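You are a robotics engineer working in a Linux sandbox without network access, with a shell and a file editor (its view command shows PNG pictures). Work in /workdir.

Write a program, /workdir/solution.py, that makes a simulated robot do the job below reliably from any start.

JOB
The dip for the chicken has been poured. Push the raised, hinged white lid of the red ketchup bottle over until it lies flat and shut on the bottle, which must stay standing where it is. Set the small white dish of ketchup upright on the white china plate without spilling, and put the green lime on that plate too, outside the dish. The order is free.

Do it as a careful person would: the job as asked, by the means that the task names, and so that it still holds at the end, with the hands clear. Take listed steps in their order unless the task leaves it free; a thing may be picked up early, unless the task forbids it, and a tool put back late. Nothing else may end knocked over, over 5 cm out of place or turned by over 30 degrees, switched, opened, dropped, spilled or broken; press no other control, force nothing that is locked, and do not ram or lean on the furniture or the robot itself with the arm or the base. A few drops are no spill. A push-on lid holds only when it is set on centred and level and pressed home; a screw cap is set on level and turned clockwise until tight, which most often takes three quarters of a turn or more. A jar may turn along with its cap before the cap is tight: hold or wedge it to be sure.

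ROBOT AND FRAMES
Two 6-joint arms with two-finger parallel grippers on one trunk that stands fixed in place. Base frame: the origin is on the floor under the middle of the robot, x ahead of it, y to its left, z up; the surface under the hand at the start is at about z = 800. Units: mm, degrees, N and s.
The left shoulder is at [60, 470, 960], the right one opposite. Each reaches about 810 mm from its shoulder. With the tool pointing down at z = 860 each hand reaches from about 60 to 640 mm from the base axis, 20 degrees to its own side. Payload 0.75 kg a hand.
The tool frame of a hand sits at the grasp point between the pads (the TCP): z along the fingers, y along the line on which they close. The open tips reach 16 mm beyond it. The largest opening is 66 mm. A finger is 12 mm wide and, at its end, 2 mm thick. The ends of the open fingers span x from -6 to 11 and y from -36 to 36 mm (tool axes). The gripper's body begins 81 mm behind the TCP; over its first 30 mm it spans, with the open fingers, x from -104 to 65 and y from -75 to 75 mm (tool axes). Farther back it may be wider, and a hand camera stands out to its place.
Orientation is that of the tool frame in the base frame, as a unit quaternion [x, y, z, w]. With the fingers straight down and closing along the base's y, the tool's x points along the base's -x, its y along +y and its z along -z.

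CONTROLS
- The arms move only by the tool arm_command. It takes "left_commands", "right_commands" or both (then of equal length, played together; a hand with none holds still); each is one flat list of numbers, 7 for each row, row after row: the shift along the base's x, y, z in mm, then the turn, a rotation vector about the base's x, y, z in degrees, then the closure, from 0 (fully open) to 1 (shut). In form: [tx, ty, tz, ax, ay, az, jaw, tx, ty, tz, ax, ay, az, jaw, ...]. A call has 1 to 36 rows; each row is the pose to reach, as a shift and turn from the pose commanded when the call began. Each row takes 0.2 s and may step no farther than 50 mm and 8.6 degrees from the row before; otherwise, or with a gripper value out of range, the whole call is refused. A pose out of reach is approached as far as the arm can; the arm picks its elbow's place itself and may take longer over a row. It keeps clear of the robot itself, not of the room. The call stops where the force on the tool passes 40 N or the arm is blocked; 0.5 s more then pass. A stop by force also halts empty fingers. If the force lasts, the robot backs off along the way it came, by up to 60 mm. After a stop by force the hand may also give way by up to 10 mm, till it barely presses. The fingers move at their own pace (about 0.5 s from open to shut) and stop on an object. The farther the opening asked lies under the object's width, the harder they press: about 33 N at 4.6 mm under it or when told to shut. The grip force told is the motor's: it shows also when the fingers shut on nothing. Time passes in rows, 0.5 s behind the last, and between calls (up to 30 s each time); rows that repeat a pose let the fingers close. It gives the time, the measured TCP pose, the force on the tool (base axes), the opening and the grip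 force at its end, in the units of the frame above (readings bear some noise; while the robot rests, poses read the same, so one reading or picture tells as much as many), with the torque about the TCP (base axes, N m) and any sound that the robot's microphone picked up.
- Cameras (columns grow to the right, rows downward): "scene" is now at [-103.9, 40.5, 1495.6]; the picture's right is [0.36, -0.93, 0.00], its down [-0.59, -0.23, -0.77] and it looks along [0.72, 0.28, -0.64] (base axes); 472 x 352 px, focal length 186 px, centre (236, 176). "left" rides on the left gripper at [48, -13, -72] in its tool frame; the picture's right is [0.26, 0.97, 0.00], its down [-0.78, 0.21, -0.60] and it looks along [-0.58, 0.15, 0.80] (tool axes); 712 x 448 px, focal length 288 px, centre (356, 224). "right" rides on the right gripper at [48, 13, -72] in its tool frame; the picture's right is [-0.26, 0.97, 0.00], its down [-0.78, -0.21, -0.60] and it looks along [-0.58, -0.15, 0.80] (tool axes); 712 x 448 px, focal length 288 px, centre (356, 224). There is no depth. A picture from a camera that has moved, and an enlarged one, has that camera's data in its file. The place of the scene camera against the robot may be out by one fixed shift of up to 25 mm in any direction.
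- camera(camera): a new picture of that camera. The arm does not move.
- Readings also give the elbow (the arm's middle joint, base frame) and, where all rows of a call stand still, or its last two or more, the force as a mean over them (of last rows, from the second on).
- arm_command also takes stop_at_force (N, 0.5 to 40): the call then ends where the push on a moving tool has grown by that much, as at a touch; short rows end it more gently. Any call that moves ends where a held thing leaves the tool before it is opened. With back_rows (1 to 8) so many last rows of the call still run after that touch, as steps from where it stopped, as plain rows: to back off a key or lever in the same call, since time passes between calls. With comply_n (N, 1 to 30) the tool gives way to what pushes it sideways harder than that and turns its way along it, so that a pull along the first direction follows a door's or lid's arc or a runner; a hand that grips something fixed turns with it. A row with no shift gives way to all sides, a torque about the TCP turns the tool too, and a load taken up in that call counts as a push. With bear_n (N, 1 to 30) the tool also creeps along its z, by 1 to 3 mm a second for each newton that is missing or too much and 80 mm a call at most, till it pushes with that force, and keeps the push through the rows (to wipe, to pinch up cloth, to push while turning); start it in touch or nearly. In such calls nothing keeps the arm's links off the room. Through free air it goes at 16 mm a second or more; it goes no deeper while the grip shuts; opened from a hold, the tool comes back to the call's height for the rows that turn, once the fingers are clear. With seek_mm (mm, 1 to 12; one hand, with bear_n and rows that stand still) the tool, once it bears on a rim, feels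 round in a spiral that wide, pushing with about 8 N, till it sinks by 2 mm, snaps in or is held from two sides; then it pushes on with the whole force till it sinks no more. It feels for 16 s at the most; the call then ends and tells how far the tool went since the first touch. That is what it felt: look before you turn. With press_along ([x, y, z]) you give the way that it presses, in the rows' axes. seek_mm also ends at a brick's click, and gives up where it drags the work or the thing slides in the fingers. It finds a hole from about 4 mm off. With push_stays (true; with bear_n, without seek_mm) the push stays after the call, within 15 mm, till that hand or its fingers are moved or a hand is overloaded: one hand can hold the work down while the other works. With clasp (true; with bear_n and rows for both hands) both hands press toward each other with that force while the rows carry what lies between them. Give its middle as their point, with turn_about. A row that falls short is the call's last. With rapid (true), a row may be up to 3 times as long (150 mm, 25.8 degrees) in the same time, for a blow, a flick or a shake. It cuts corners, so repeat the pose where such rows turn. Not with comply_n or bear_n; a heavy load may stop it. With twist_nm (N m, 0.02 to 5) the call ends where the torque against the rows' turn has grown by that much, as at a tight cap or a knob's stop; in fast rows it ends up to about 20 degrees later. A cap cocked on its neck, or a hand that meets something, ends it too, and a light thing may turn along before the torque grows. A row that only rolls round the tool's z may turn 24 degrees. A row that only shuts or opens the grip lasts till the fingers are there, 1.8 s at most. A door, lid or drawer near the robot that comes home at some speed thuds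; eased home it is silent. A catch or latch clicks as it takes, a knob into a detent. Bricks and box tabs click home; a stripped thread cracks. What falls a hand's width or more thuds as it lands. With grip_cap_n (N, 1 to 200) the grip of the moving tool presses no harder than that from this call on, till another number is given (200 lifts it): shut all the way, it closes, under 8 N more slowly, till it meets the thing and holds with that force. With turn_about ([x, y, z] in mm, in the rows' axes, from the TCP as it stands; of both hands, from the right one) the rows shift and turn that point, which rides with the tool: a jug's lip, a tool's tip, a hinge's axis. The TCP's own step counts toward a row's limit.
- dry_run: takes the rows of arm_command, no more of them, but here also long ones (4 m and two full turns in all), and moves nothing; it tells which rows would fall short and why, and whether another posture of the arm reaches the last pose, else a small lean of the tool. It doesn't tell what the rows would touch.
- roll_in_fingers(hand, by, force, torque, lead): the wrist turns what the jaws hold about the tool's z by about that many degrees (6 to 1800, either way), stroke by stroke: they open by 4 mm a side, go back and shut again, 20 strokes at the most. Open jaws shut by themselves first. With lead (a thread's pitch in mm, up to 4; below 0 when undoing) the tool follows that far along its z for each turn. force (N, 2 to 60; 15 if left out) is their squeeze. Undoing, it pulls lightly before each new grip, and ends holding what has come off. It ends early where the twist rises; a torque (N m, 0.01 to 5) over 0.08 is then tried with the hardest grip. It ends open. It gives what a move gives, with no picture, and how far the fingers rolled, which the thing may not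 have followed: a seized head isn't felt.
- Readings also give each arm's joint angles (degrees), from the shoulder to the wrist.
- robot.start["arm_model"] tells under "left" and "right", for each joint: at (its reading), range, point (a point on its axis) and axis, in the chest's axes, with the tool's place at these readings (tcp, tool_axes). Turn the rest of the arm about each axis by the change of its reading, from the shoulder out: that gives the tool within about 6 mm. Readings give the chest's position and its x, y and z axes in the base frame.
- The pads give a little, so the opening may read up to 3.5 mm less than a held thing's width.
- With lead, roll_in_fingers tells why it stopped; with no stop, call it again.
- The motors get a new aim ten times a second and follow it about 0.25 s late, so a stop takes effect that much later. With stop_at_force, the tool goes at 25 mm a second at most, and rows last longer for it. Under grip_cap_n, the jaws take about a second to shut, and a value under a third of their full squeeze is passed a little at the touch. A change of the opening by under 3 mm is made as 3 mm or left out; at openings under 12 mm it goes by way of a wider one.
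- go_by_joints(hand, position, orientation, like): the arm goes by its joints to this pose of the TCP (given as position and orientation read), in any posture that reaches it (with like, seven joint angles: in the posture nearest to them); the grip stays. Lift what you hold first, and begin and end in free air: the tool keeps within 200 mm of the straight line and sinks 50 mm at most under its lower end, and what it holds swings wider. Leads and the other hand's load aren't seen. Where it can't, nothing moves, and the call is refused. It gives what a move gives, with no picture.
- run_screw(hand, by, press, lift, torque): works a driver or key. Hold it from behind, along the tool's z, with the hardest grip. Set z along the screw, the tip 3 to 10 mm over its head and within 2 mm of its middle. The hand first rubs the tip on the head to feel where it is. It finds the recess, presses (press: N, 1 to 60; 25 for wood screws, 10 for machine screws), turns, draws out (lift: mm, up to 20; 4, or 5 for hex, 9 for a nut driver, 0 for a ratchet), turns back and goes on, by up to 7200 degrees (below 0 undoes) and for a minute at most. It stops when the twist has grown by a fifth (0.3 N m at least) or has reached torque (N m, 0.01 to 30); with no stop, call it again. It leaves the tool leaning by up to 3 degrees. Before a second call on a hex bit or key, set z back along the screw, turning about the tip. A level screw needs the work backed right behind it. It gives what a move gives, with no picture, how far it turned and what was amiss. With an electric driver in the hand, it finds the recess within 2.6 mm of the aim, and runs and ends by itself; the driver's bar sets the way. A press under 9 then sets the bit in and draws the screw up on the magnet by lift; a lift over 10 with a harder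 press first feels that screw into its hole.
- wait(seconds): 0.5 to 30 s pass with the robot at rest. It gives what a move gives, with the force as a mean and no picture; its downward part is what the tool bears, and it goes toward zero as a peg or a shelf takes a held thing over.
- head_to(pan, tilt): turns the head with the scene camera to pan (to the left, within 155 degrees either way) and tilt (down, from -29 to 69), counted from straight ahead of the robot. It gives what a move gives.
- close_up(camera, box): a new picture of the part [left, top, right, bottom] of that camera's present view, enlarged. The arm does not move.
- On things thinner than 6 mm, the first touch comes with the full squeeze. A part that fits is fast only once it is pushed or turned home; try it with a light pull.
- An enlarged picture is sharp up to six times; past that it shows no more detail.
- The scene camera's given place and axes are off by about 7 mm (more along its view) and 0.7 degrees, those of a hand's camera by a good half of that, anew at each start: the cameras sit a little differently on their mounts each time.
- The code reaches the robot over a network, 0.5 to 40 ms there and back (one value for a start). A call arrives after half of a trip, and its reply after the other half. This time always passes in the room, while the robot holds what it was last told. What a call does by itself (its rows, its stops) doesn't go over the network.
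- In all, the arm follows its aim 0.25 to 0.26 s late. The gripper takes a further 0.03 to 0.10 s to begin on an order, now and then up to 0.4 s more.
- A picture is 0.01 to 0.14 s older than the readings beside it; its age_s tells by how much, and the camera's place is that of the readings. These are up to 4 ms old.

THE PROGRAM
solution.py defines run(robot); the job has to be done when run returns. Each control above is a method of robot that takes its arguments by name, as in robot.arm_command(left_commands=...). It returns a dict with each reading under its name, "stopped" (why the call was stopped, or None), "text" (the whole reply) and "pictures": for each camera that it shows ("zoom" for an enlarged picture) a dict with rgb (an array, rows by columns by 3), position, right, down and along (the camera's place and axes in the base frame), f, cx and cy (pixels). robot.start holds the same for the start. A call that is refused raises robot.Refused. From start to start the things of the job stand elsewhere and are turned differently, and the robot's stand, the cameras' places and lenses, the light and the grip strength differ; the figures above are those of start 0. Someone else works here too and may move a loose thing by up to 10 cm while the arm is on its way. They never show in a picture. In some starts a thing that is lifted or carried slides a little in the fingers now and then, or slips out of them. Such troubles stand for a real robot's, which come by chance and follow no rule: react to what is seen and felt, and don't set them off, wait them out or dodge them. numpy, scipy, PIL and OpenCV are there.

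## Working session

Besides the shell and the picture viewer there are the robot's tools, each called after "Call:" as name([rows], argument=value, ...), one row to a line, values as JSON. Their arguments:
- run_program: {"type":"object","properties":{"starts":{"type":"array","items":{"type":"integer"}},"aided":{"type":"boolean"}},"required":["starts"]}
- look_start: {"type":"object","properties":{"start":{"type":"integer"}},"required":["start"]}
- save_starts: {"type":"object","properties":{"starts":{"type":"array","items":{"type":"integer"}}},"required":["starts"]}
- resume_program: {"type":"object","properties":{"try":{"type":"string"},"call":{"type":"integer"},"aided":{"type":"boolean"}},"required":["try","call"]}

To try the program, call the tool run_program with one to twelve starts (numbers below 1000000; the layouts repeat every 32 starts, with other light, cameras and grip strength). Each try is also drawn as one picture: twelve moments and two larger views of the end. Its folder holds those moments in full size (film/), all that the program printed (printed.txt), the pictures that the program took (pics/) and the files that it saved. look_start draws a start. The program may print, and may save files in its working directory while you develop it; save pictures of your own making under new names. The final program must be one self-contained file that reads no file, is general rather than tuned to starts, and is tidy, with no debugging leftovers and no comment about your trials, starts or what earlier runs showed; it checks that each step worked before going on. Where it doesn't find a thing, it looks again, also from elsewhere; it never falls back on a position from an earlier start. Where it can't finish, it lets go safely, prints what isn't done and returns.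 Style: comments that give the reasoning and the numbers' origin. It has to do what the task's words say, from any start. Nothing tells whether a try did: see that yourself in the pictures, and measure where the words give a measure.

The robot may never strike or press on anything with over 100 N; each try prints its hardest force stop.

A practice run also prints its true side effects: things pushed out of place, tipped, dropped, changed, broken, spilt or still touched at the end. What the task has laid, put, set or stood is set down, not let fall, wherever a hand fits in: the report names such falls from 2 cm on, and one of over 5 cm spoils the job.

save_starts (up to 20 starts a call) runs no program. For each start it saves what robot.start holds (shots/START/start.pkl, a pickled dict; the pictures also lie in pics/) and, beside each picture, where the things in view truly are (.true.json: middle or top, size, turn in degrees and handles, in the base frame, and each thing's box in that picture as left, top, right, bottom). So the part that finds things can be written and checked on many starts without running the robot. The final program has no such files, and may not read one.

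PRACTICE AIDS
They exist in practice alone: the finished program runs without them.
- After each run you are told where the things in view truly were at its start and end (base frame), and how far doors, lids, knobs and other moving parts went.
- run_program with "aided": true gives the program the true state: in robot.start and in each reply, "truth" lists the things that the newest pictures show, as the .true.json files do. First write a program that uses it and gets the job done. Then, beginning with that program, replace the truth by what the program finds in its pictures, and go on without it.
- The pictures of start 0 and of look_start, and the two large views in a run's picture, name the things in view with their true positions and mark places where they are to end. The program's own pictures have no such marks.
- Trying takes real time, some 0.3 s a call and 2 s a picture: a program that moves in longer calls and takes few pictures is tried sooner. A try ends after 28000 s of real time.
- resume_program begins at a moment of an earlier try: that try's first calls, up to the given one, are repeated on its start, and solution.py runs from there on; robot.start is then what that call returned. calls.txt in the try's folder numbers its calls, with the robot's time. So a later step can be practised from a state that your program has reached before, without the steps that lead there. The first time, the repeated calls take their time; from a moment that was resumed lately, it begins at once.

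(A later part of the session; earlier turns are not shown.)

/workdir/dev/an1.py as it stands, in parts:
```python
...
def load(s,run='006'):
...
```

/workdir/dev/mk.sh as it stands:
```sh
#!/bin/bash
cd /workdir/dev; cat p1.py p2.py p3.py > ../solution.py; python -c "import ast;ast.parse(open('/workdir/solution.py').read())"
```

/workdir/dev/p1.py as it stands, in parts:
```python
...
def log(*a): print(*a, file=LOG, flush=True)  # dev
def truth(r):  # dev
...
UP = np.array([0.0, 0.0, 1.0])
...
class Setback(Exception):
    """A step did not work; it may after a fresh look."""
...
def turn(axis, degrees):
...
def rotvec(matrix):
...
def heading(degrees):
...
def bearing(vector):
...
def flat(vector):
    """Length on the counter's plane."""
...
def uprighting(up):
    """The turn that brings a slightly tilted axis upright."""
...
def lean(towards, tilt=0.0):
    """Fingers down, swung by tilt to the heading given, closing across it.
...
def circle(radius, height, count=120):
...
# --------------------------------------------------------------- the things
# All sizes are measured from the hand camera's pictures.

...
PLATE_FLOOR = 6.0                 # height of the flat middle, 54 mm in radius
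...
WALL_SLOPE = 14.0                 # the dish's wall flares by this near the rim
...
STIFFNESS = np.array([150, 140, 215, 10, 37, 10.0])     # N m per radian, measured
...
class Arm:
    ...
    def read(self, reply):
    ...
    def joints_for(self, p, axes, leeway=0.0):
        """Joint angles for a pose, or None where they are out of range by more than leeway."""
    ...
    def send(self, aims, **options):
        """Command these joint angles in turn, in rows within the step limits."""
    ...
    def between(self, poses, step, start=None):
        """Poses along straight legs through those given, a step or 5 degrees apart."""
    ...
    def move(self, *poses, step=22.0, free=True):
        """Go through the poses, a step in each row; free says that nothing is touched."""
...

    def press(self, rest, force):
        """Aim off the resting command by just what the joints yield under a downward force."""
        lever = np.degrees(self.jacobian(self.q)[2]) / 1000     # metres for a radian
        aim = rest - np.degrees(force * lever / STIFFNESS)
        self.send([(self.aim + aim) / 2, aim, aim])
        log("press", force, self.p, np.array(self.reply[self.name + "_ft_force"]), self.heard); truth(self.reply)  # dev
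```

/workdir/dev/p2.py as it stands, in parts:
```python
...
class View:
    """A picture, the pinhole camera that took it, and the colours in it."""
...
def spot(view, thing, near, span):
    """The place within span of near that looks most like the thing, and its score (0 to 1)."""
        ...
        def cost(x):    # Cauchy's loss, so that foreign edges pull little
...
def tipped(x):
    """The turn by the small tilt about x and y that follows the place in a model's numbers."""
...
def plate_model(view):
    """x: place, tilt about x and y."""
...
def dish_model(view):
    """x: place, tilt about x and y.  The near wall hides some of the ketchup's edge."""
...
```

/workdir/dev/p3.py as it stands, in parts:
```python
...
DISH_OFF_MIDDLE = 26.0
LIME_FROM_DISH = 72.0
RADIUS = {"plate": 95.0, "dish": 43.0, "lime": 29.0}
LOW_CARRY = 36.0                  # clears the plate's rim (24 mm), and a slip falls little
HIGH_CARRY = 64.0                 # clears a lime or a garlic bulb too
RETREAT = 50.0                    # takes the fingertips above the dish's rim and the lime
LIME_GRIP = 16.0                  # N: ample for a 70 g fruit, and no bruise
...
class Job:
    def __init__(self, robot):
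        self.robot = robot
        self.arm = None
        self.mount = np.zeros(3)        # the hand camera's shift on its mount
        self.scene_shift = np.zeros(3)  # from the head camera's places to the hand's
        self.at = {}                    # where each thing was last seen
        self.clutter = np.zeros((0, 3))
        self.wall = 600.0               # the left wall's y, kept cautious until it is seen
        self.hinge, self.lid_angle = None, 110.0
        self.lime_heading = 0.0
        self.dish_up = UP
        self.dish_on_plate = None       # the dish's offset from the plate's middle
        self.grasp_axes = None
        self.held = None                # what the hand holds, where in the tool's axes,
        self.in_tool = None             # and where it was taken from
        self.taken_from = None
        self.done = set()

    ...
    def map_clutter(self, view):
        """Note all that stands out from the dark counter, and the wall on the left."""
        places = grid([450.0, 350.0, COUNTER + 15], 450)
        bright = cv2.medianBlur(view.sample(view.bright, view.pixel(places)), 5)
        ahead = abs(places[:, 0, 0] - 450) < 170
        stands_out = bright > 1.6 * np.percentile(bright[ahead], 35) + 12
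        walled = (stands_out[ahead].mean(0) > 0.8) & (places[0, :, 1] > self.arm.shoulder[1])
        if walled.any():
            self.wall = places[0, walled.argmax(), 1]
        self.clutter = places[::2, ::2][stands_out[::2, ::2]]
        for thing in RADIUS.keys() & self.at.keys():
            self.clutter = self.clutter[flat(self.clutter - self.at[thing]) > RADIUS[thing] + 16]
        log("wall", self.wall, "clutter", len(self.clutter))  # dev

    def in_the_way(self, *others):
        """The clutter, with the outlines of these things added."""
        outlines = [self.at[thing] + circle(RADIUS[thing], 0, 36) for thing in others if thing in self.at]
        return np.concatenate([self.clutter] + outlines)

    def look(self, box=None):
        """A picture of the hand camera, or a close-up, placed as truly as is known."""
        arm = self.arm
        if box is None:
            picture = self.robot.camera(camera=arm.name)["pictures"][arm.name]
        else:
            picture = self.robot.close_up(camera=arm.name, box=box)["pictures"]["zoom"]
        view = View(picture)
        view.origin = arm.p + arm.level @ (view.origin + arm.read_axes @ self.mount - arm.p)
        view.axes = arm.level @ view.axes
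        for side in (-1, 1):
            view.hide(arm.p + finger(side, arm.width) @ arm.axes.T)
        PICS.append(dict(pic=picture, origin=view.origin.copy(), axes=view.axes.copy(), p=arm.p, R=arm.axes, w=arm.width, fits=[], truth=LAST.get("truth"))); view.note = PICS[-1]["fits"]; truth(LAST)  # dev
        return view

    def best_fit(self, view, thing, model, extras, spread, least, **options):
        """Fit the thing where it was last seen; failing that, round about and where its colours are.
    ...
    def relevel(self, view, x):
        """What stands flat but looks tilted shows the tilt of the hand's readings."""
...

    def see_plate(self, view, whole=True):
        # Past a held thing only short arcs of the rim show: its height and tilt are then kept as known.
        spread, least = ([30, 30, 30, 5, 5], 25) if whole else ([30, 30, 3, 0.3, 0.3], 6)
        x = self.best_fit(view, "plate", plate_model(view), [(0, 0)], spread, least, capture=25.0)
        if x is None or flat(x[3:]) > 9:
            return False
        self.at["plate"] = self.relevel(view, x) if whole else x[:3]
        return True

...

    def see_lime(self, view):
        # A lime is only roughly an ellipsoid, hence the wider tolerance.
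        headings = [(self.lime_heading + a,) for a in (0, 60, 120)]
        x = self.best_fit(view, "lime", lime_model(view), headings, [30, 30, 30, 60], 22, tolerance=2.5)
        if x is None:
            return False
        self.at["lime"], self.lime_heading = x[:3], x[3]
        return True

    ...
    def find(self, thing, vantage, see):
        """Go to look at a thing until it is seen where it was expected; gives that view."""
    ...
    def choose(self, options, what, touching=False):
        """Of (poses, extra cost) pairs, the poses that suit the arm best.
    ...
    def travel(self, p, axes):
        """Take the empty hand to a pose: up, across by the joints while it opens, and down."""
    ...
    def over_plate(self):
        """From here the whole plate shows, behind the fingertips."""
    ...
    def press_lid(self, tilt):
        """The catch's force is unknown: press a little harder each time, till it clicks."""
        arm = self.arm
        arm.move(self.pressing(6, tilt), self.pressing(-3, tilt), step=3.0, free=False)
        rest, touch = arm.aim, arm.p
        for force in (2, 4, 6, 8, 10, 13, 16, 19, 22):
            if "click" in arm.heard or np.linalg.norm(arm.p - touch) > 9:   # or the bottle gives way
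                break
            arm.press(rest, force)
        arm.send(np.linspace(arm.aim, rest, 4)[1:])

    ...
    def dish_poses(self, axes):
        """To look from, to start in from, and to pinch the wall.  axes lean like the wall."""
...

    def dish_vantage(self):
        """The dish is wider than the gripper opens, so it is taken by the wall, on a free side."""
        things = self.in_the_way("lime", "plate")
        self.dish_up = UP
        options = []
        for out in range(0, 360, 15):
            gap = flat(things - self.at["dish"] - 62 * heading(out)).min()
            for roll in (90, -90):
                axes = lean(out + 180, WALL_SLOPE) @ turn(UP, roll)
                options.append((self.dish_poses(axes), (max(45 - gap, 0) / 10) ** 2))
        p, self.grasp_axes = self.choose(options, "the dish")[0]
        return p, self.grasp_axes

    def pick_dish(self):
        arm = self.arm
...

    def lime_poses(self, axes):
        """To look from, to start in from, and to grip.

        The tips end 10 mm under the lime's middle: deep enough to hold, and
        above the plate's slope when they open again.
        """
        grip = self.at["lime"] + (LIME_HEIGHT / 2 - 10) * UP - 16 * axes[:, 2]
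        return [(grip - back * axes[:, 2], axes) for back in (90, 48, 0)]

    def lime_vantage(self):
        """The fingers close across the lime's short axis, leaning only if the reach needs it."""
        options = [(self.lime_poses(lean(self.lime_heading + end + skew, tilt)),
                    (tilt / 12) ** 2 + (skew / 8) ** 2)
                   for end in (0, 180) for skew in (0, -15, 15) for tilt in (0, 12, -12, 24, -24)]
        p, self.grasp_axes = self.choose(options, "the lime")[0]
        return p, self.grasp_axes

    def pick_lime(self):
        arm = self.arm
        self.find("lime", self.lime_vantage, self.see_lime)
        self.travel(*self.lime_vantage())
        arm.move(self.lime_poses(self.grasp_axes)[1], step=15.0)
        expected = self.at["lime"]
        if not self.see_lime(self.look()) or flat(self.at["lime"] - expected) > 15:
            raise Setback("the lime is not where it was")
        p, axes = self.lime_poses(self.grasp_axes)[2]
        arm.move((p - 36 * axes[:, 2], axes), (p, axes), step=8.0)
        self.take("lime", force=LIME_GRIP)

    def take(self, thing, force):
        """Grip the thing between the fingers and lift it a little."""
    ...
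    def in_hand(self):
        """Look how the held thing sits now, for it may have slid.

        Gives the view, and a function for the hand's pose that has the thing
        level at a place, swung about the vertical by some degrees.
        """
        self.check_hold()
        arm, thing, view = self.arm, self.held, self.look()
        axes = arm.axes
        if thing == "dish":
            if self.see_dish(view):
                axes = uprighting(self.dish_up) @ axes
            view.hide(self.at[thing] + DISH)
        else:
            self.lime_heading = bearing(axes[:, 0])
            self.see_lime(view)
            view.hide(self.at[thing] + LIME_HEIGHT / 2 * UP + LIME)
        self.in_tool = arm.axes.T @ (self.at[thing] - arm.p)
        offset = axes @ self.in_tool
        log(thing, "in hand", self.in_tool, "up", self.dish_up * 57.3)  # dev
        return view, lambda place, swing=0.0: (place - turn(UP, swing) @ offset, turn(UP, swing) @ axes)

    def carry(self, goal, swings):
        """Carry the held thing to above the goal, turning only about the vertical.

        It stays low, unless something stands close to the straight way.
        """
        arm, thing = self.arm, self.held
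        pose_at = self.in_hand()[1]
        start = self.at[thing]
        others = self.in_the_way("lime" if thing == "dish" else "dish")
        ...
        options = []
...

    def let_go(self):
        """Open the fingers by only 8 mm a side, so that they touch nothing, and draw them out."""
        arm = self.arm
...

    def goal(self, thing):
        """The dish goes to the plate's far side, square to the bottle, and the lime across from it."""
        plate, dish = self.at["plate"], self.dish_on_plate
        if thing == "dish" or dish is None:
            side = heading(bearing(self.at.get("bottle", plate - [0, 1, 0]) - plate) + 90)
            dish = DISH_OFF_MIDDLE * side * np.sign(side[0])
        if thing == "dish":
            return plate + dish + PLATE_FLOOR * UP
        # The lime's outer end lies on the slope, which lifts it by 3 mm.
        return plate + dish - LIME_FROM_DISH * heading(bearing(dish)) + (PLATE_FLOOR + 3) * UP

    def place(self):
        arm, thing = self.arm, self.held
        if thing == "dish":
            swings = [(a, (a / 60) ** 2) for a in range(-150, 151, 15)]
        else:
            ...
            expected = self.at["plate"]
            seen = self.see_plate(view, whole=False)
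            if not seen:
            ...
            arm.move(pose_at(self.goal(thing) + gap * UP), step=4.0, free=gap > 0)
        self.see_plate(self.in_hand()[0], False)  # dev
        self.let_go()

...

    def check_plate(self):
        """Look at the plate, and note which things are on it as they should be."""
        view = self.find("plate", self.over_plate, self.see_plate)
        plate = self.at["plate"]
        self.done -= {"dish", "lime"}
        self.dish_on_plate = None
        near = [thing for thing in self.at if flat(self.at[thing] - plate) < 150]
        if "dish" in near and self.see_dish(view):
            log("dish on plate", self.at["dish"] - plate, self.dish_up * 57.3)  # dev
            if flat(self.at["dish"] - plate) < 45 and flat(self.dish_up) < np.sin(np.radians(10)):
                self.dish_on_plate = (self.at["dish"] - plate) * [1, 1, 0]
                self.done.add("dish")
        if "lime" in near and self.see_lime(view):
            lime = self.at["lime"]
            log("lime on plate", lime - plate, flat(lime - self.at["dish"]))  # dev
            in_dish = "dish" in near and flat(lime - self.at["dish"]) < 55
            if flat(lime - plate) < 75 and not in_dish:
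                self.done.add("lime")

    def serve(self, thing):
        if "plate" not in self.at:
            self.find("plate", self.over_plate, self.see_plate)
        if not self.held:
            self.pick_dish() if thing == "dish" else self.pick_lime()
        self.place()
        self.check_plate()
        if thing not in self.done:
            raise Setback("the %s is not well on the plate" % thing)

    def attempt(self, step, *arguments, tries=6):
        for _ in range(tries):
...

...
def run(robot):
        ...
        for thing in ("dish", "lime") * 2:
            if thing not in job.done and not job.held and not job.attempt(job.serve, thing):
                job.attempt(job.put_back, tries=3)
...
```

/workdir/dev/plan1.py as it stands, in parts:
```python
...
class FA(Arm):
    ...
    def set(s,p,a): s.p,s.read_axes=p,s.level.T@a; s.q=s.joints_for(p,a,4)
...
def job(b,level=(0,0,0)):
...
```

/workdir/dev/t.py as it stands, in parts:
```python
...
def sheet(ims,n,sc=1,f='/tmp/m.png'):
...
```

```bash
cd /workdir/dev; python - <<'E'
def sub(s,old,new):
    assert s.count(old)==1,(s.count(old),old)
    return s.replace(old,new)
def block(s,a,b,new):
    i=s.index(a); j=s.index(b,i); return s[:i]+new+s[j:]
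s=open('p1.py').read()
s=s[:s.index('    def press(self, rest, force):')]+'''    def press(self, force, stray):
        """Press down harder by this force, and take back a sideways stray of the tool.

        The command moves on by just what the joints yield under that force.
        """
        jacobian = self.jacobian(self.q)
        lever = np.degrees(jacobian[2]) / 1000      # metres for a radian
        back = np.linalg.solve(jacobian, np.r_[stray[:2], np.zeros(4)])
        aim = self.aim - np.degrees(force * lever / STIFFNESS) - back
        self.send([(self.aim + aim) / 2, aim, aim])
        log("press", force, stray, self.p, np.array(self.reply[self.name + "_ft_force"]), self.heard); truth(self.reply)  # dev
'''
open('p1.py','w').write(s)

s=open('p3.py').read()
s=sub(s,'''        self.dish_up = UP
        self.dish_on_plate = None ''','''        self.dish_up = UP
        self.dish_up_in_tool = None     # known once the dish has been taken up
        self.dish_on_plate = None ''')
s=block(s,'    def in_the_way(self','    def look(self','''    def gaps(self, places, *things):
        """For each place, its distances from every bit of clutter and from the edges of these things."""
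        places = np.atleast_2d(places)[:, None]
        edges = [flat(places - self.at[thing]) - RADIUS[thing] for thing in things if thing in self.at]
        return np.hstack([flat(places - self.clutter), *edges])

    def on_plate(self, thing, within):
        return thing in self.at and flat(self.at[thing] - self.at["plate"]) < within

''')
s=block(s,'    def see_plate(self','    def see_lime(self','''    def could_be_flat(self, x):
        """The readings are off by up to 7 degrees; what looks more tilted than 11 really is."""
        return flat(rotvec(tipped(x).T @ self.arm.level)) < 11

    def see_plate(self, view):
        # Past a held thing only short arcs of the rim show, too little to tell its height and tilt well.
        spread, least = ([30, 30, 8, 3, 3], 6) if self.held else ([30, 30, 30, 5, 5], 25)
        x = self.best_fit(view, "plate", plate_model(view), [(0, 0)], spread, least, capture=25.0)
        if x is None or not self.could_be_flat(x):
            return False
        self.at["plate"] = x[:3] if self.held else self.relevel(view, x)
        return True

    def see_dish(self, view):
        # In the fingers it tilts little, and against the plate its outline says little about that.
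        tilt = 1.5 if self.held else 5
        guess = rotvec(uprighting(self.dish_up).T)[:2]
        # Ketchup that has been shaken has a ragged edge, hence the wider tolerance.
        x = self.best_fit(view, "dish", dish_model(view), [guess], [30, 30, 30, tilt, tilt], 30, tolerance=2.0)
        if x is None:
            return False
        self.at["dish"], self.dish_up = x[:3], tipped(x) @ UP
        may_lean = self.held or (self.dish_up_in_tool is not None and self.on_plate("dish", 160))
        if not may_lean and self.could_be_flat(x):
            self.at["dish"], self.dish_up = self.relevel(view, x), UP
        return True

''')
s=block(s,'        rest, touch = arm.aim, arm.p','        arm.send(np.linspace(arm.aim, rest','''        rest, touch = arm.aim, arm.p
        for more in (2, 2, 2, 2, 2, 3, 3, 3, 3):
            if "click" in arm.heard or np.linalg.norm(arm.p - touch) > 9:   # or the bottle gives way
                break
            arm.press(more, 0.7 * (arm.p - touch))
''')
s=block(s,'    def dish_vantage(self','    def lime_poses(self','''    def finger_gap(self, thing, places):
        """The least room at these places beside the thing; the plate counts unless the thing is on it."""
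        others = RADIUS.keys() - {thing} - ({"plate"} if self.on_plate(thing, 80) else set())
        return self.gaps(places, *others).min()

    def dish_vantage(self):
        """The dish is wider than the gripper opens, so it is taken by the wall, on a free side."""
        options = []
        for out in range(0, 360, 15):
            gap = self.finger_gap("dish", self.at["dish"] + 62 * heading(out))
            for roll in (90, -90):
                axes = lean(out + 180, WALL_SLOPE) @ turn(UP, roll)
                options.append(((self.dish_poses(axes), axes), (max(45 - gap, 0) / 10) ** 2))
        poses, self.grasp_axes = self.choose(options, "the dish")
        return poses[0]

    def pick_dish(self):
        arm = self.arm
        self.find("dish", self.dish_vantage, self.see_dish)
        arm.opening = 24.0
        arm.move(self.dish_poses(self.grasp_axes)[1], step=15.0)
        # Stopping short once lets the last millimetres be measured and made without turning round.
        for short, within in ((6.0, 20), (0.0, 9)):
            expected = self.at["dish"]
            if not self.see_dish(self.look()) or flat(self.at["dish"] - expected) > within:
                raise Setback("the dish is not where it was")
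            p, axes = self.dish_poses(self.grasp_axes)[2]
            arm.move((p - short * axes[:, 2], axes), step=8.0)
        self.dish_up_in_tool = arm.axes.T @ self.dish_up
        self.take("dish", force=200)

''')
# keep choose() simple: the grasp's axes are recovered from the chosen pose
s=sub(s,'''                options.append(((self.dish_poses(axes), axes), (max(45 - gap, 0) / 10) ** 2))
        poses, self.grasp_axes = self.choose(options, "the dish")
        return poses[0]
''','''                options.append((self.dish_poses(axes), (max(45 - gap, 0) / 10) ** 2))
        p, axes = self.choose(options, "the dish")[0]
        self.grasp_axes = uprighting(self.dish_up) @ axes
        return p, axes
''')
s=block(s,'    def lime_vantage(self','    def pick_lime(self','''    def lime_vantage(self):
        """The fingers close across the lime's short axis, unless there is no room for them there.

        They lean only if the reach needs it.
        """
        options = []
        for turned_by in range(0, 360, 15):
            towards, skew = self.lime_heading + turned_by, (turned_by + 90) % 180 - 90
            gap = self.finger_gap("lime", self.at["lime"] + np.outer([-35, 35], heading(towards + 90)))
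            options += [(self.lime_poses(lean(towards, tilt)),
                         (tilt / 12) ** 2 + abs(skew) / 5 + (max(18 - gap, 0) / 2) ** 2)
                        for tilt in (0, 12, -12, 24, -24)]
        p, self.grasp_axes = self.choose(options, "the lime")[0]
        return p, self.grasp_axes

''')
s=sub(s,'''            if self.see_dish(view):
                axes = uprighting(self.dish_up) @ axes
''','''            self.dish_up = axes @ self.dish_up_in_tool
            self.see_dish(view)
            self.dish_up_in_tool = axes.T @ self.dish_up
            axes = uprighting(self.dish_up) @ axes
''')
s=block(s,'    def carry(self','    def let_go(self','''    def routes(self, start, goal):
        """Ways for the held thing from above start to above goal, each with its extra cost.

        The good ones stay low and go round what stands near; the last goes over it.
        """
        thing, ground = self.held, self.at["plate"][2]
        other = "lime" if thing == "dish" else "dish"
        ends = self.gaps([start, goal], other).min(0) - 3
        across = heading(bearing(goal - start) + 90)
        found = []
        for share, aside in product((0.5, 0.2, 0.8), range(-125, 126, 25)):
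            corner = start + share * (goal - start) + aside * across
            way = np.r_[np.linspace(start, corner, 7)[:-1], np.linspace(corner, goal, 7)]
            gaps = self.gaps(way, other).min(0)
            # Only that counts which the way comes nearer to than its ends do.
            margin = gaps[gaps < ends].min(initial=np.inf) - RADIUS[thing]
            if margin > 15 and way[:, 0].min() >= min(start[0], goal[0], FRONT):
                detour = flat(np.diff(way, axis=0)).sum() - flat(goal - start)
                found.append((way, LOW_CARRY, detour / 30 + (max(40 - margin, 0) / 12) ** 2))
        found = sorted(found, key=lambda route: route[2])[:3]
        found.append((np.linspace(start, goal, 13), HIGH_CARRY, 15.0))
        return [(way * [1, 1, 0] + (ground + height) * UP, extra) for way, height, extra in found]

    def carry(self, goal, swings):
        """Carry the held thing to above the goal, turning only about the vertical."""
        arm, thing = self.arm, self.held
        pose_at = self.in_hand()[1]
        options = []
        for (way, detour), (swing, extra) in product(self.routes(self.at[thing], goal), swings):
            poses = list(map(pose_at, way, np.linspace(0, swing, len(way))))
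            p, axes = pose_at(goal, swing)
            options.append((poses + [(p, axes), (p - RETREAT * axes[:, 2], axes)], detour + extra))
        poses = self.choose(options, "carry the " + thing)[:-2]
        log("carry height", poses[0][0][2] - arm.p[2] + self.at[thing][2] - self.at["plate"][2], [round(e, 1) for w, e in self.routes(self.at[thing], goal)])  # dev
        arm.move(poses[0], step=8.0)
        arm.move(*poses[2::2], step=14.0)

''')
s=block(s,'    def goal(self','    def place(self','''    def goal(self, thing):
        """The dish goes to the plate's far side, square to the bottle, and the lime across from it."""
        plate, dish = self.at["plate"], self.dish_on_plate
        if dish is None:
            side = heading(bearing(self.at.get("bottle", plate - [0, 1, 0]) - plate) + 90)
            dish = DISH_OFF_MIDDLE * side * np.sign(side[0])
        if thing == "dish":
            if "lime" in self.done:
                dish = DISH_OFF_MIDDLE * heading(bearing(plate - self.at["lime"]))
            return plate + dish + PLATE_FLOOR * UP
        # From 39 mm off the middle on, the plate's slope of 0.4 lifts the lime's outer end.
        lime = dish - LIME_FROM_DISH * heading(bearing(dish))
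        return plate + lime + (PLATE_FLOOR + 0.4 * max(flat(lime) - 39, 0)) * UP

''')
s=sub(s,'seen = self.see_plate(view, whole=False)','seen = self.see_plate(view)')
s=sub(s,'self.see_plate(self.in_hand()[0], False)','self.see_plate(self.in_hand()[0])')
s=block(s,'    def check_plate(self','    def attempt(self','''    def check_plate(self):
        """Look at the plate, and note which things are on it as they should be."""
        view = self.find("plate", self.over_plate, self.see_plate)
        self.done -= {"dish", "lime"}
        self.dish_on_plate = None
        dish_seen = self.on_plate("dish", 150) and self.see_dish(view)
        if self.on_plate("lime", 150) and self.see_lime(view) and self.on_plate("lime", 75):
            log("lime on plate", self.at["lime"] - self.at["plate"], flat(self.at["lime"] - self.at["dish"]))  # dev
            if not dish_seen or flat(self.at["lime"] - self.at["dish"]) > 55:   # else it is in the dish
                self.done.add("lime")
        if dish_seen and self.on_plate("dish", 45) and flat(self.dish_up) < np.sin(np.radians(10)):
            log("dish on plate", self.at["dish"] - self.at["plate"], self.dish_up * 57.3)  # dev
            if "lime" in self.done or not self.on_plate("dish", 12):    # else the lime has no room
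                self.dish_on_plate = (self.at["dish"] - self.at["plate"]) * [1, 1, 0]
                self.done.add("dish")

    def serve(self, thing):
        """Bring the thing to the plate, unless a look shows that it has got there."""
        if not self.held:
            self.check_plate()
            if thing in self.done:
                return
            self.pick_dish() if thing == "dish" else self.pick_lime()
        self.place()
        self.check_plate()
        if thing not in self.done:
            raise Setback("the %s is not well on the plate" % thing)

''')
s=sub(s,'def attempt(self, step, *arguments, tries=6):','def attempt(self, step, *arguments, tries):')
s=sub(s,'not job.attempt(job.serve, thing):','not job.attempt(job.serve, thing, tries=10):')
s=sub(s,'RETREAT = 50.0 ','FRONT = 240.0                     # nothing is carried nearer to the counter\'s front edge than this x\nRETREAT = 50.0 ')
open('p3.py','w').write(s)
E
./mk.sh; cat plan1.py; ls ../shots | wc -l; ls ../shots/0 ../shots/0/pics
```

```text
from lidsim import *
log=lambda *a:None
class FA(Arm):
    def __init__(s):
        s.name,s.side='left',1; s.shoulder=np.array([60,470,960.]); s.level=np.eye(3); s.width=66; s.opening=66; s.heard=''; s.aim=np.zeros(6); s.trace=[]
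    def set(s,p,a): s.p,s.read_axes=p,s.level.T@a; s.q=s.joints_for(p,a,4)
    def move(s,*poses,step=22.,free=True):
        way=s.between(poses,step); Q=[s.joints_for(*w,leeway=4) for w in way]
        if any(q is None for q in Q): raise Setback('reach')
        s.trace+=[(w,q) for w,q in zip(way,Q)]; s.set(*poses[-1]); s.width=s.opening
    def send(s,*a,**k): pass
    def press(s,*a): pass
class RB: start={}
def job(b,level=(0,0,0)):
    j=Job(RB()); j.arm=FA(); j.arm.level=turn(level,1); j.wall=650; j.at['bottle']=np.array(b,float); j.hinge=0.; return j
if __name__=='__main__':
  rng=np.random.default_rng(0)
  for s in np.argsort(flat(B-arm.shoulder))[[0,1,4,6,7,10,13,19,21,25,27,29,30,31]]:
    j=job(B[s]+np.r_[rng.normal(0,4,2),0],np.r_[rng.normal(0,2.5,2),0]); a=j.arm; p=B[s]+[-20,200,160]; a.set(p,lean(a.towards(p))); out=[]
    try:
        for d in(205,):
            j.travel(*j.cap_vantage(d)); out.append(f"T{np.degrees(np.arccos(-a.axes[2,2])):.0f} h{bearing(a.axes[:,2]):.0f} q2={a.q[2]:.0f} room{j.room(a.p,a.axes):.0f}")
        j.check_cap=lambda *a,**k:0; j.hinge=rng.normal(0,3); j.swing_lid(); out.append(f"swing T{np.degrees(np.arccos(-a.axes[2,2])):.0f} h{bearing(a.axes[:,2]):.0f}")
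        j.travel(*j.cap_vantage(172)); j.see_cap=lambda v:True; j.look=lambda:0; j.press_lid(j.hover_over_lid()); out.append(f"press T{np.degrees(np.arccos(-a.axes[2,2])):.0f}"); j.hover_over_lid(); a.move((a.p+25*UP,a.axes)); j.stand_clear()
        Q=np.array([t[1] for t in a.trace]); out.append(f"min q2 {Q[:,2].min():.0f} q4 {Q[:,4].min():.0f} maxstep {abs(np.diff(Q,axis=0)).max():.0f} n{len(Q)} top{max(t[0][0][2] for t in a.trace):.0f}")
    except Setback as e: out.append('FAIL '+str(e))
    print(s,B[s,:2],' | '.join(out))
32
../shots/0:
pics
start.pkl

../shots/0/pics:
000_left.json
000_left.png
000_left.true.json
000_right.json
000_right.png
000_right.true.json
000_scene.json
000_scene.png
000_scene.true.json
```

```bash
cd /workdir/dev; cat lidsim.py | head -12; cat > plan2.py <<'E'
from t import *
import t
msgs=[]
t.log=lambda *a: msgs.append(a)
class FA(Arm):
    def __init__(s):
        s.name,s.side='left',1; s.shoulder=np.array([60,470,960.]); s.level=np.eye(3); s.width=66; s.opening=66; s.heard=''; s.aim=np.zeros(6); s.trace=[]
    def set(s,p,a): s.p,s.read_axes=p,s.level.T@a; s.q=s.joints_for(p,a,4)
    def move(s,*poses,step=22.,free=True):
        way=s.between(poses,step); Q=[s.joints_for(*w,leeway=4) for w in way]
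        if any(q is None for q in Q): raise Setback('reach')
        s.trace+=[(w,q) for w,q in zip(way,Q)]; s.set(*poses[-1]); s.width=s.opening if s.opening else s.hw
    def grip(s,o,**k): s.opening=o; s.width=o or s.hw
class RB: start={}
class FV:
    def hide(s,p): pass
rng=np.random.default_rng(int(sys.argv[1]) if len(sys.argv)>1 else 0)
ims=[]
for n in range(32):
    st=pickle.load(open(f'../shots/{n}/start.pkl','rb')); T=json.load(open(f'../shots/{n}/pics/000_scene.true.json'))
    T=T if isinstance(T,list) else T.get('things',T)
    g=lambda k:[x for x in T if x['name'].startswith(k) and 'lid' not in x['name']][0]
    j=Job(RB()); a=j.arm=FA(); v=View(st['pictures']['scene'])
    for k in('plate','dish','lime','bottle'): j.at[k]=spot(v,k,np.array([380.,200,800]),480)[0]
    j.map_clutter(v); j.lid_angle=0; j.hinge=0
    j.lime_heading=rng.uniform(0,180)
    p=np.array([300,300,1100.]); a.set(p,lean(a.towards(p)))
    j.look=lambda *x:FV(); j.see_plate=j.see_dish=j.see_lime=lambda v:True
    out=[]; im=np.zeros((260,300,3),np.uint8)+30; px=lambda p:(int((620-p[1])/2.4),int((720-p[0])/2.4))
    for c in j.clutter: cv2.circle(im,px(c),1,(120,120,120),-1)
    for k,c in(('plate',(255,255,255)),('dish',(255,60,60)),('lime',(0,255,0))): cv2.circle(im,px(j.at[k]),int(RADIUS[k]/2.4),c,1)
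    t0=time.time()
    for th in('dish','lime'):
        a.hw=2.5 if th=='dish' else 44; msgs.clear()
        try:
            j.travel(*j.over_plate())
            j.pick_dish() if th=='dish' else j.pick_lime()
            sk=(bearing(a.axes[:,0])-j.lime_heading+90)%180-90; k0=len(a.trace); it=j.in_tool.copy()
            j.place(); j.done.add(th)
            if th=='dish': j.dish_on_plate=(j.at['dish']-j.at['plate'])*[1,1,0]
            for (p,ax),q in a.trace[k0:]: cv2.circle(im,px(p+ax@it),1,(255,120,120) if th=='dish' else (120,255,120),-1)
            out.append(th+(' skew %.0f '%sk if th=='lime' else ' ')+' '.join('%.0f %s'%(m[1],[float(x) for x in m[2]]) for m in msgs if m[0]=='carry height')+str([float(m[3]) for m in msgs if m[0]=='choose' and m[1]!='the plate']))
        except Setback as e: out.append('FAIL '+str(e)); j.held=None
    cv2.putText(im,str(n),(3,15),0,.5,(255,255,0)); ims.append(im)
    print(n,' | '.join(out),'%.1fs'%(time.time()-t0))
sheet(ims,6,1)
E
python plan2.py
```

```text
from t import *
from scipy.spatial import ConvexHull
class R0: pass
def mkarm():
    r=R0(); r.start=pickle.load(open('../shots/0/start.pkl','rb')); a=Arm.__new__(Arm); a.robot,a.name,a.side=r,'left',1
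    a.shoulder=np.array([60,470,960.]); a.level=np.eye(3); return a
arm=mkarm()
B=[]
for s in range(32):
    T={}
    for c in('scene','left','right'):
        for t in json.load(open(f'../shots/{s}/pics/000_{c}.true.json'))['things']: T[t['name']]=t
0 dish 36 [0.2, 0.3, 0.3, 15.0][0.08, 1.52] | lime skew -0 36 [0.0, 0.0, 0.0, 15.0][0.06, 0.06, 0.11] 1.3s
1 dish 36 [-0.0, 0.0, 0.0, 15.0][0.11, 2.31] | lime skew 0 36 [0.0, 0.0, 0.0, 15.0][0.57, 0.57, 0.57] 1.3s
2 dish 36 [0.0, 0.0, 0.0, 15.0][0.1, 0.15] | lime skew 0 36 [-0.0, 0.0, 0.0, 15.0][0.06, 0.06, 0.06] 1.2s
3 dish 36 [0.0, 0.0, 0.0, 15.0][0.1, 4.66] | lime skew 0 36 [0.0, 0.0, 0.0, 15.0][0.06, 0.06, 0.07] 1.2s
4 dish 36 [0.2, 0.3, 0.4, 15.0][0.1, 0.4] | lime skew 0 36 [-0.0, 0.0, 0.0, 15.0][0.0, 0.0, 0.1] 1.2s
5 dish 36 [0.4, 3.8, 4.3, 15.0][0.15, 0.53] | lime skew 0 36 [-0.0, -0.0, 0.0, 15.0][0.24, 0.24, 0.26] 1.2s
6 dish 36 [-0.0, -0.0, 0.0, 15.0][0.1, 1.53] | lime skew -15 36 [0.4, 1.2, 1.4, 15.0][3.1, 3.1, 1.57] 1.2s
7 dish 36 [2.1, 2.2, 2.4, 15.0][0.13, 4.48] | lime skew -15 36 [-0.0, 0.0, 0.0, 15.0][3.28, 3.28, 0.22] 1.3s
8 dish 36 [2.4, 3.1, 4.0, 15.0][0.15, 3.89] | lime skew -0 36 [-0.0, 0.0, 0.0, 15.0][0.29, 0.29, 0.29] 1.2s
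9 dish 36 [0.0, 0.0, 0.0, 15.0][0.14, 0.28] | lime skew 0 36 [-0.0, -0.0, 0.0, 15.0][0.08, 0.08, 0.53] 1.1s
10 dish 36 [0.3, 0.7, 1.0, 15.0][0.11, 1.04] | lime skew -0 36 [-0.0, -0.0, 0.0, 15.0][0.03, 0.03, 0.11] 1.2s
11 dish 36 [-0.0, 0.0, 0.0, 15.0][0.11, 0.12] | lime skew 0 36 [-0.0, -0.0, 0.0, 15.0][0.23, 0.23, 0.52] 1.3s
12 dish 36 [0.2, 0.2, 0.3, 15.0][0.1, 2.25] | lime skew 0 36 [0.0, 0.0, 0.0, 15.0][0.0, 0.0, 0.07] 1.2s
13 dish 36 [0.3, 0.6, 0.7, 15.0][0.18, 0.44] | lime skew 0 36 [0.0, 0.0, 0.0, 15.0][0.23, 0.23, 0.23] 1.2s
14 dish 36 [0.0, 0.0, 0.0, 15.0][0.12, 0.14] | lime skew 0 36 [0.0, 0.0, 0.0, 15.0][0.17, 0.17, 0.17] 1.1s
15 dish 36 [0.0, 0.0, 0.0, 15.0][0.1, 2.59] | lime skew 0 36 [0.0, 0.0, 0.0, 15.0][0.2, 0.2, 0.2] 1.3s
16 dish 36 [0.0, 0.0, 0.0, 15.0][0.14, 0.43] | lime skew 0 36 [-0.0, 0.0, 0.0, 15.0][0.14, 0.14, 0.14] 1.2s
17 dish 36 [0.2, 0.3, 0.7, 15.0][0.07, 1.77] | lime skew -0 36 [0.0, 0.0, 0.0, 15.0][0.16, 0.16, 0.23] 1.2s
18 dish 36 [0.3, 0.5, 0.7, 15.0][0.07, 2.22] | lime skew 0 36 [-0.0, -0.0, 0.0, 15.0][0.61, 0.61, 0.61] 1.2s
19 dish 64 [15.0][0.1, 17.49] | lime skew 0 36 [0.0, 0.0, 0.0, 15.0][0.41, 0.41, 0.41] 0.9s
20 dish 36 [0.0, 0.0, 0.0, 15.0][0.12, 1.17] | lime skew 0 36 [-0.0, 0.0, 0.0, 15.0][0.35, 0.35, 0.35] 1.2s
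21 dish 36 [2.5, 2.9, 4.2, 15.0][0.1, 4.67] | lime skew -0 36 [0.0, 0.0, 0.0, 15.0][0.19, 0.19, 0.19] 1.2s
22 dish 36 [0.2, 0.3, 0.5, 15.0][0.09, 0.89] | lime skew 15 36 [0.0, 0.0, 0.0, 15.0][3.93, 3.93, 0.06] 1.2s
23 dish 36 [0.0, 0.0, 0.0, 15.0][0.13, 1.67] | lime skew -0 36 [-0.0, 0.0, 0.0, 15.0][0.0, 0.0, 1.17] 1.2s
24 dish 36 [-0.0, 0.0, 0.0, 15.0][0.12, 0.6] | lime skew 0 36 [0.0, 0.0, 0.0, 15.0][0.66, 0.66, 0.45] 1.1s
25 dish 36 [1.0, 1.6, 2.0, 15.0][0.11, 1.08] | lime skew 0 36 [0.0, 0.0, 0.0, 15.0][0.42, 0.42, 0.42] 1.2s
26 dish 36 [0.2, 0.2, 0.5, 15.0][0.1, 1.73] | lime skew 0 36 [-0.0, 0.0, 0.0, 15.0][0.07, 0.07, 0.07] 1.2s
27 dish 36 [1.7, 2.5, 2.8, 15.0][0.07, 3.0] | lime skew 0 36 [0.0, 0.0, 0.0, 15.0][0.13, 0.13, 0.13] 1.1s
28 dish 36 [0.2, 0.2, 0.3, 15.0][0.13, 2.45] | lime skew 0 36 [-0.0, 0.0, 0.0, 15.0][0.0, 0.0, 0.11] 1.2s
29 dish 36 [-0.0, 0.0, 0.0, 15.0][0.11, 1.7] | lime skew 0 36 [0.0, 0.0, 0.0, 15.0][0.0, 0.0, 0.12] 1.2s
30 dish 36 [0.6, 1.4, 1.5, 15.0][0.13, 1.23] | lime skew 0 36 [-0.0, -0.0, 0.0, 15.0][0.0, 0.0, 0.17] 1.2s
31 dish 36 [-0.0, 0.0, 0.1, 15.0][0.09, 1.8] | lime skew 0 36 [-0.0, 0.0, 0.0, 15.0][0.29, 0.29, 0.29] 1.3s
```

View /tmp/m.png

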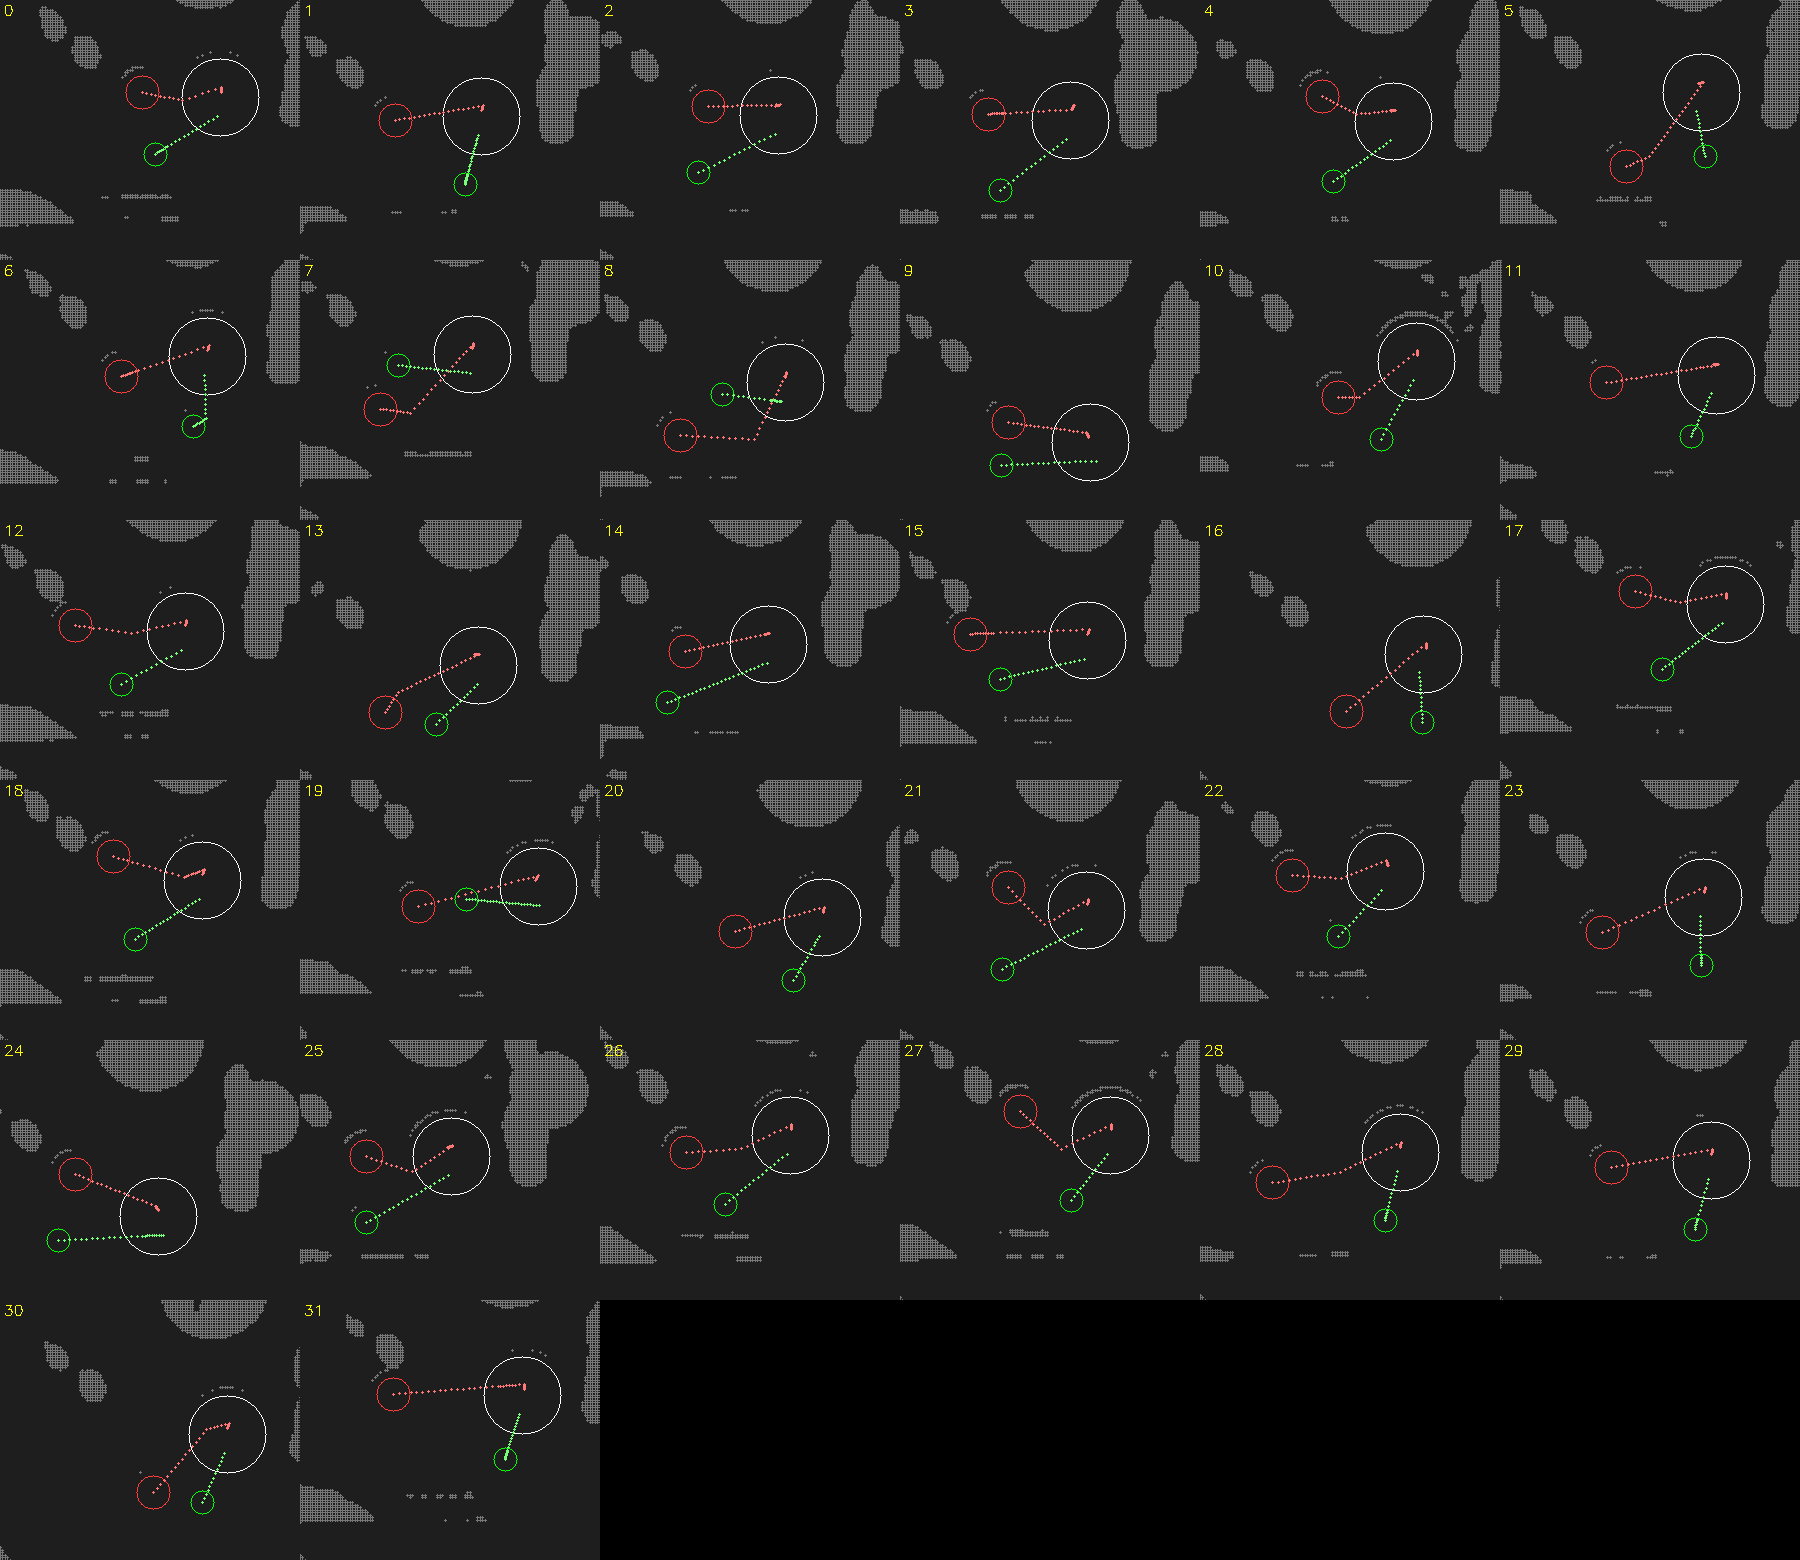

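```bash
cd /workdir/dev; cat > ed.py <<'E'
def sub(s,old,new):
    assert s.count(old)==1,(s.count(old),old)
    return s.replace(old,new)
def block(s,a,b,new):
    i=s.index(a); j=s.index(b,i); return s[:i]+new+s[j:]
E
python - <<'E'
from ed import *
s=open('p3.py').read()
s=block(s,'        self.clutter = places[::2, ::2][stands_out','        log("wall"','''        for thing in RADIUS.keys() & self.at.keys():
            stands_out &= flat(places - self.at[thing]) > RADIUS[thing] + 16
        # Slivers under 15 mm wide are blurred edges and gleams.
        stands_out = ndimage.binary_opening(stands_out, np.ones((5, 5)))
        self.clutter = places[::2, ::2][stands_out[::2, ::2]]
''')
s=sub(s,'product((0.5, 0.2, 0.8), range(-125, 126, 25))','product((0.5, 0.35, 0.65, 0.2, 0.8), range(-150, 151, 25))')
open('p3.py','w').write(s)
E
./mk.sh; python plan2.py 1
```

```text
0 dish 36 [-0.0, 0.0, 0.0, 15.0][0.08, 1.3] | lime skew 0 36 [0.0, 0.0, 0.0, 15.0][0.21, 0.21, 0.21] 1.7s
1 dish 36 [-0.0, -0.0, 0.0, 15.0][0.11, 2.31] | lime skew -0 36 [-0.0, 0.0, 0.0, 15.0][0.13, 0.13, 0.13] 1.6s
2 dish 36 [-0.0, -0.0, 0.0, 15.0][0.09, 0.09] | lime skew 0 36 [-0.0, 0.0, 0.0, 15.0][0.17, 0.17, 0.17] 1.5s
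3 dish 36 [-0.0, 0.0, 0.0, 15.0][0.1, 4.66] | lime skew 0 36 [0.0, 0.0, 0.0, 15.0][0.02, 0.02, 0.07] 1.5s
4 dish 36 [0.0, 0.0, 0.0, 15.0][0.08, 0.1] | lime skew -0 36 [-0.0, 0.0, 0.0, 15.0][0.62, 0.62, 0.62] 1.6s
5 dish 36 [0.0, 0.0, 0.0, 15.0][0.13, 0.89] | lime skew -0 36 [-0.0, -0.0, -0.0, 15.0][0.36, 0.36, 1.95] 1.6s
6 dish 36 [-0.0, -0.0, -0.0, 15.0][0.1, 0.1] | lime skew -0 36 [0.0, 0.0, 0.0, 15.0][0.03, 0.03, 0.09] 1.4s
7 dish 36 [1.5, 1.7, 1.9, 15.0][0.13, 3.93] | lime skew 0 36 [-0.0, 0.0, 0.0, 15.0][0.61, 0.61, 0.61] 1.7s
8 dish 36 [2.4, 2.6, 3.0, 15.0][0.15, 3.89] | lime skew -0 36 [-0.0, 0.0, 0.0, 15.0][0.28, 0.28, 0.28] 1.5s
9 dish 36 [0.0, 0.0, 0.0, 15.0][0.14, 0.28] | lime skew 0 36 [-0.0, -0.0, -0.0, 15.0][0.15, 0.15, 0.53] 1.4s
10 dish 36 [0.0, 0.0, 0.0, 15.0][0.11, 0.76] | lime skew 0 36 [-0.0, -0.0, -0.0, 15.0][0.0, 0.0, 0.11] 1.4s
11 dish 36 [-0.0, -0.0, 0.0, 15.0][0.11, 0.12] | lime skew 0 36 [-0.0, -0.0, -0.0, 15.0][0.08, 0.08, 2.25] 1.7s
12 dish 36 [0.0, 0.0, 0.0, 15.0][0.1, 2.07] | lime skew 0 36 [0.0, 0.0, 0.0, 15.0][0.63, 0.63, 0.63] 1.8s
13 dish 36 [0.3, 0.3, 0.6, 15.0][0.18, 0.4] | lime skew 0 36 [-0.0, -0.0, 0.0, 15.0][0.01, 0.01, 0.16] 1.6s
14 dish 36 [0.0, 0.0, 0.0, 15.0][0.12, 0.14] | lime skew 0 36 [0.0, 0.0, 0.0, 15.0][0.27, 0.27, 0.27] 1.6s
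15 dish 36 [0.0, 0.0, 0.0, 15.0][0.1, 2.59] | lime skew 0 36 [-0.0, 0.0, 0.0, 15.0][0.53, 0.53, 0.53] 1.8s
16 dish 36 [-0.0, 0.0, 0.0, 15.0][0.14, 0.43] | lime skew 0 36 [-0.0, -0.0, 0.0, 15.0][0.67, 0.67, 0.67] 1.7s
17 dish 36 [-0.0, -0.0, -0.0, 15.0][0.07, 1.53] | lime skew 0 36 [-0.0, 0.0, 0.0, 15.0][0.39, 0.39, 0.39] 1.6s
18 dish 36 [-0.0, -0.0, 0.0, 15.0][0.07, 1.81] | lime skew -0 36 [-0.0, -0.0, 0.0, 15.0][0.39, 0.39, 0.39] 1.6s
19 dish 36 [4.9, 5.2, 6.2, 15.0][0.1, 5.09] | lime skew 0 36 [-0.0, -0.0, 0.0, 15.0][0.54, 0.54, 0.54] 1.5s
20 dish 36 [0.0, 0.0, 0.0, 15.0][0.12, 1.17] | lime skew -0 36 [-0.0, -0.0, 0.0, 15.0][0.02, 0.02, 0.15] 1.6s
21 dish 36 [-0.0, -0.0, 0.0, 15.0][0.09, 0.1] | lime skew 0 36 [-0.0, -0.0, 0.0, 15.0][0.47, 0.47, 0.47] 1.5s
22 dish 36 [-0.0, 0.0, 0.0, 15.0][0.09, 0.71] | lime skew -0 36 [-0.0, 0.0, 0.0, 15.0][0.3, 0.3, 0.3] 1.6s
23 dish 36 [0.0, 0.0, 0.0, 15.0][0.13, 1.67] | lime skew 0 36 [-0.0, 0.0, 0.0, 15.0][0.24, 0.24, 0.24] 1.6s
24 dish 36 [-0.0, -0.0, 0.0, 15.0][0.12, 0.6] | lime skew -0 36 [0.0, 0.0, 0.0, 15.0][0.24, 0.24, 0.37] 1.5s
25 dish 36 [0.0, 0.0, 0.0, 15.0][0.11, 0.12] | lime skew -0 36 [0.0, 0.0, 0.0, 15.0][0.18, 0.18, 0.18] 1.5s
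26 dish 36 [-0.0, 0.0, 0.0, 15.0][0.1, 1.55] | lime skew -0 36 [-0.0, -0.0, 0.0, 15.0][0.23, 0.23, 0.23] 1.5s
27 dish 36 [-0.0, -0.0, -0.0, 15.0][0.07, 1.29] | lime skew 0 36 [0.0, 0.0, 0.0, 15.0][0.62, 0.62, 0.62] 1.5s
28 dish 36 [-0.0, 0.0, 0.0, 15.0][0.13, 2.3] | lime skew 0 36 [-0.0, 0.0, 0.0, 15.0][0.55, 0.55, 0.55] 1.5s
29 dish 36 [-0.0, 0.0, 0.0, 15.0][0.11, 0.12] | lime skew -0 36 [-0.0, 0.0, 0.0, 15.0][0.22, 0.22, 0.22] 1.5s
30 dish 36 [0.2, 0.2, 0.3, 15.0][0.13, 0.86] | lime skew 0 36 [-0.0, -0.0, 0.0, 15.0][0.05, 0.05, 0.17] 1.6s
31 dish 36 [-0.0, 0.0, 0.0, 15.0][0.09, 1.8] | lime skew 0 36 [-0.0, -0.0, 0.0, 15.0][0.43, 0.43, 0.43] 1.6s
```

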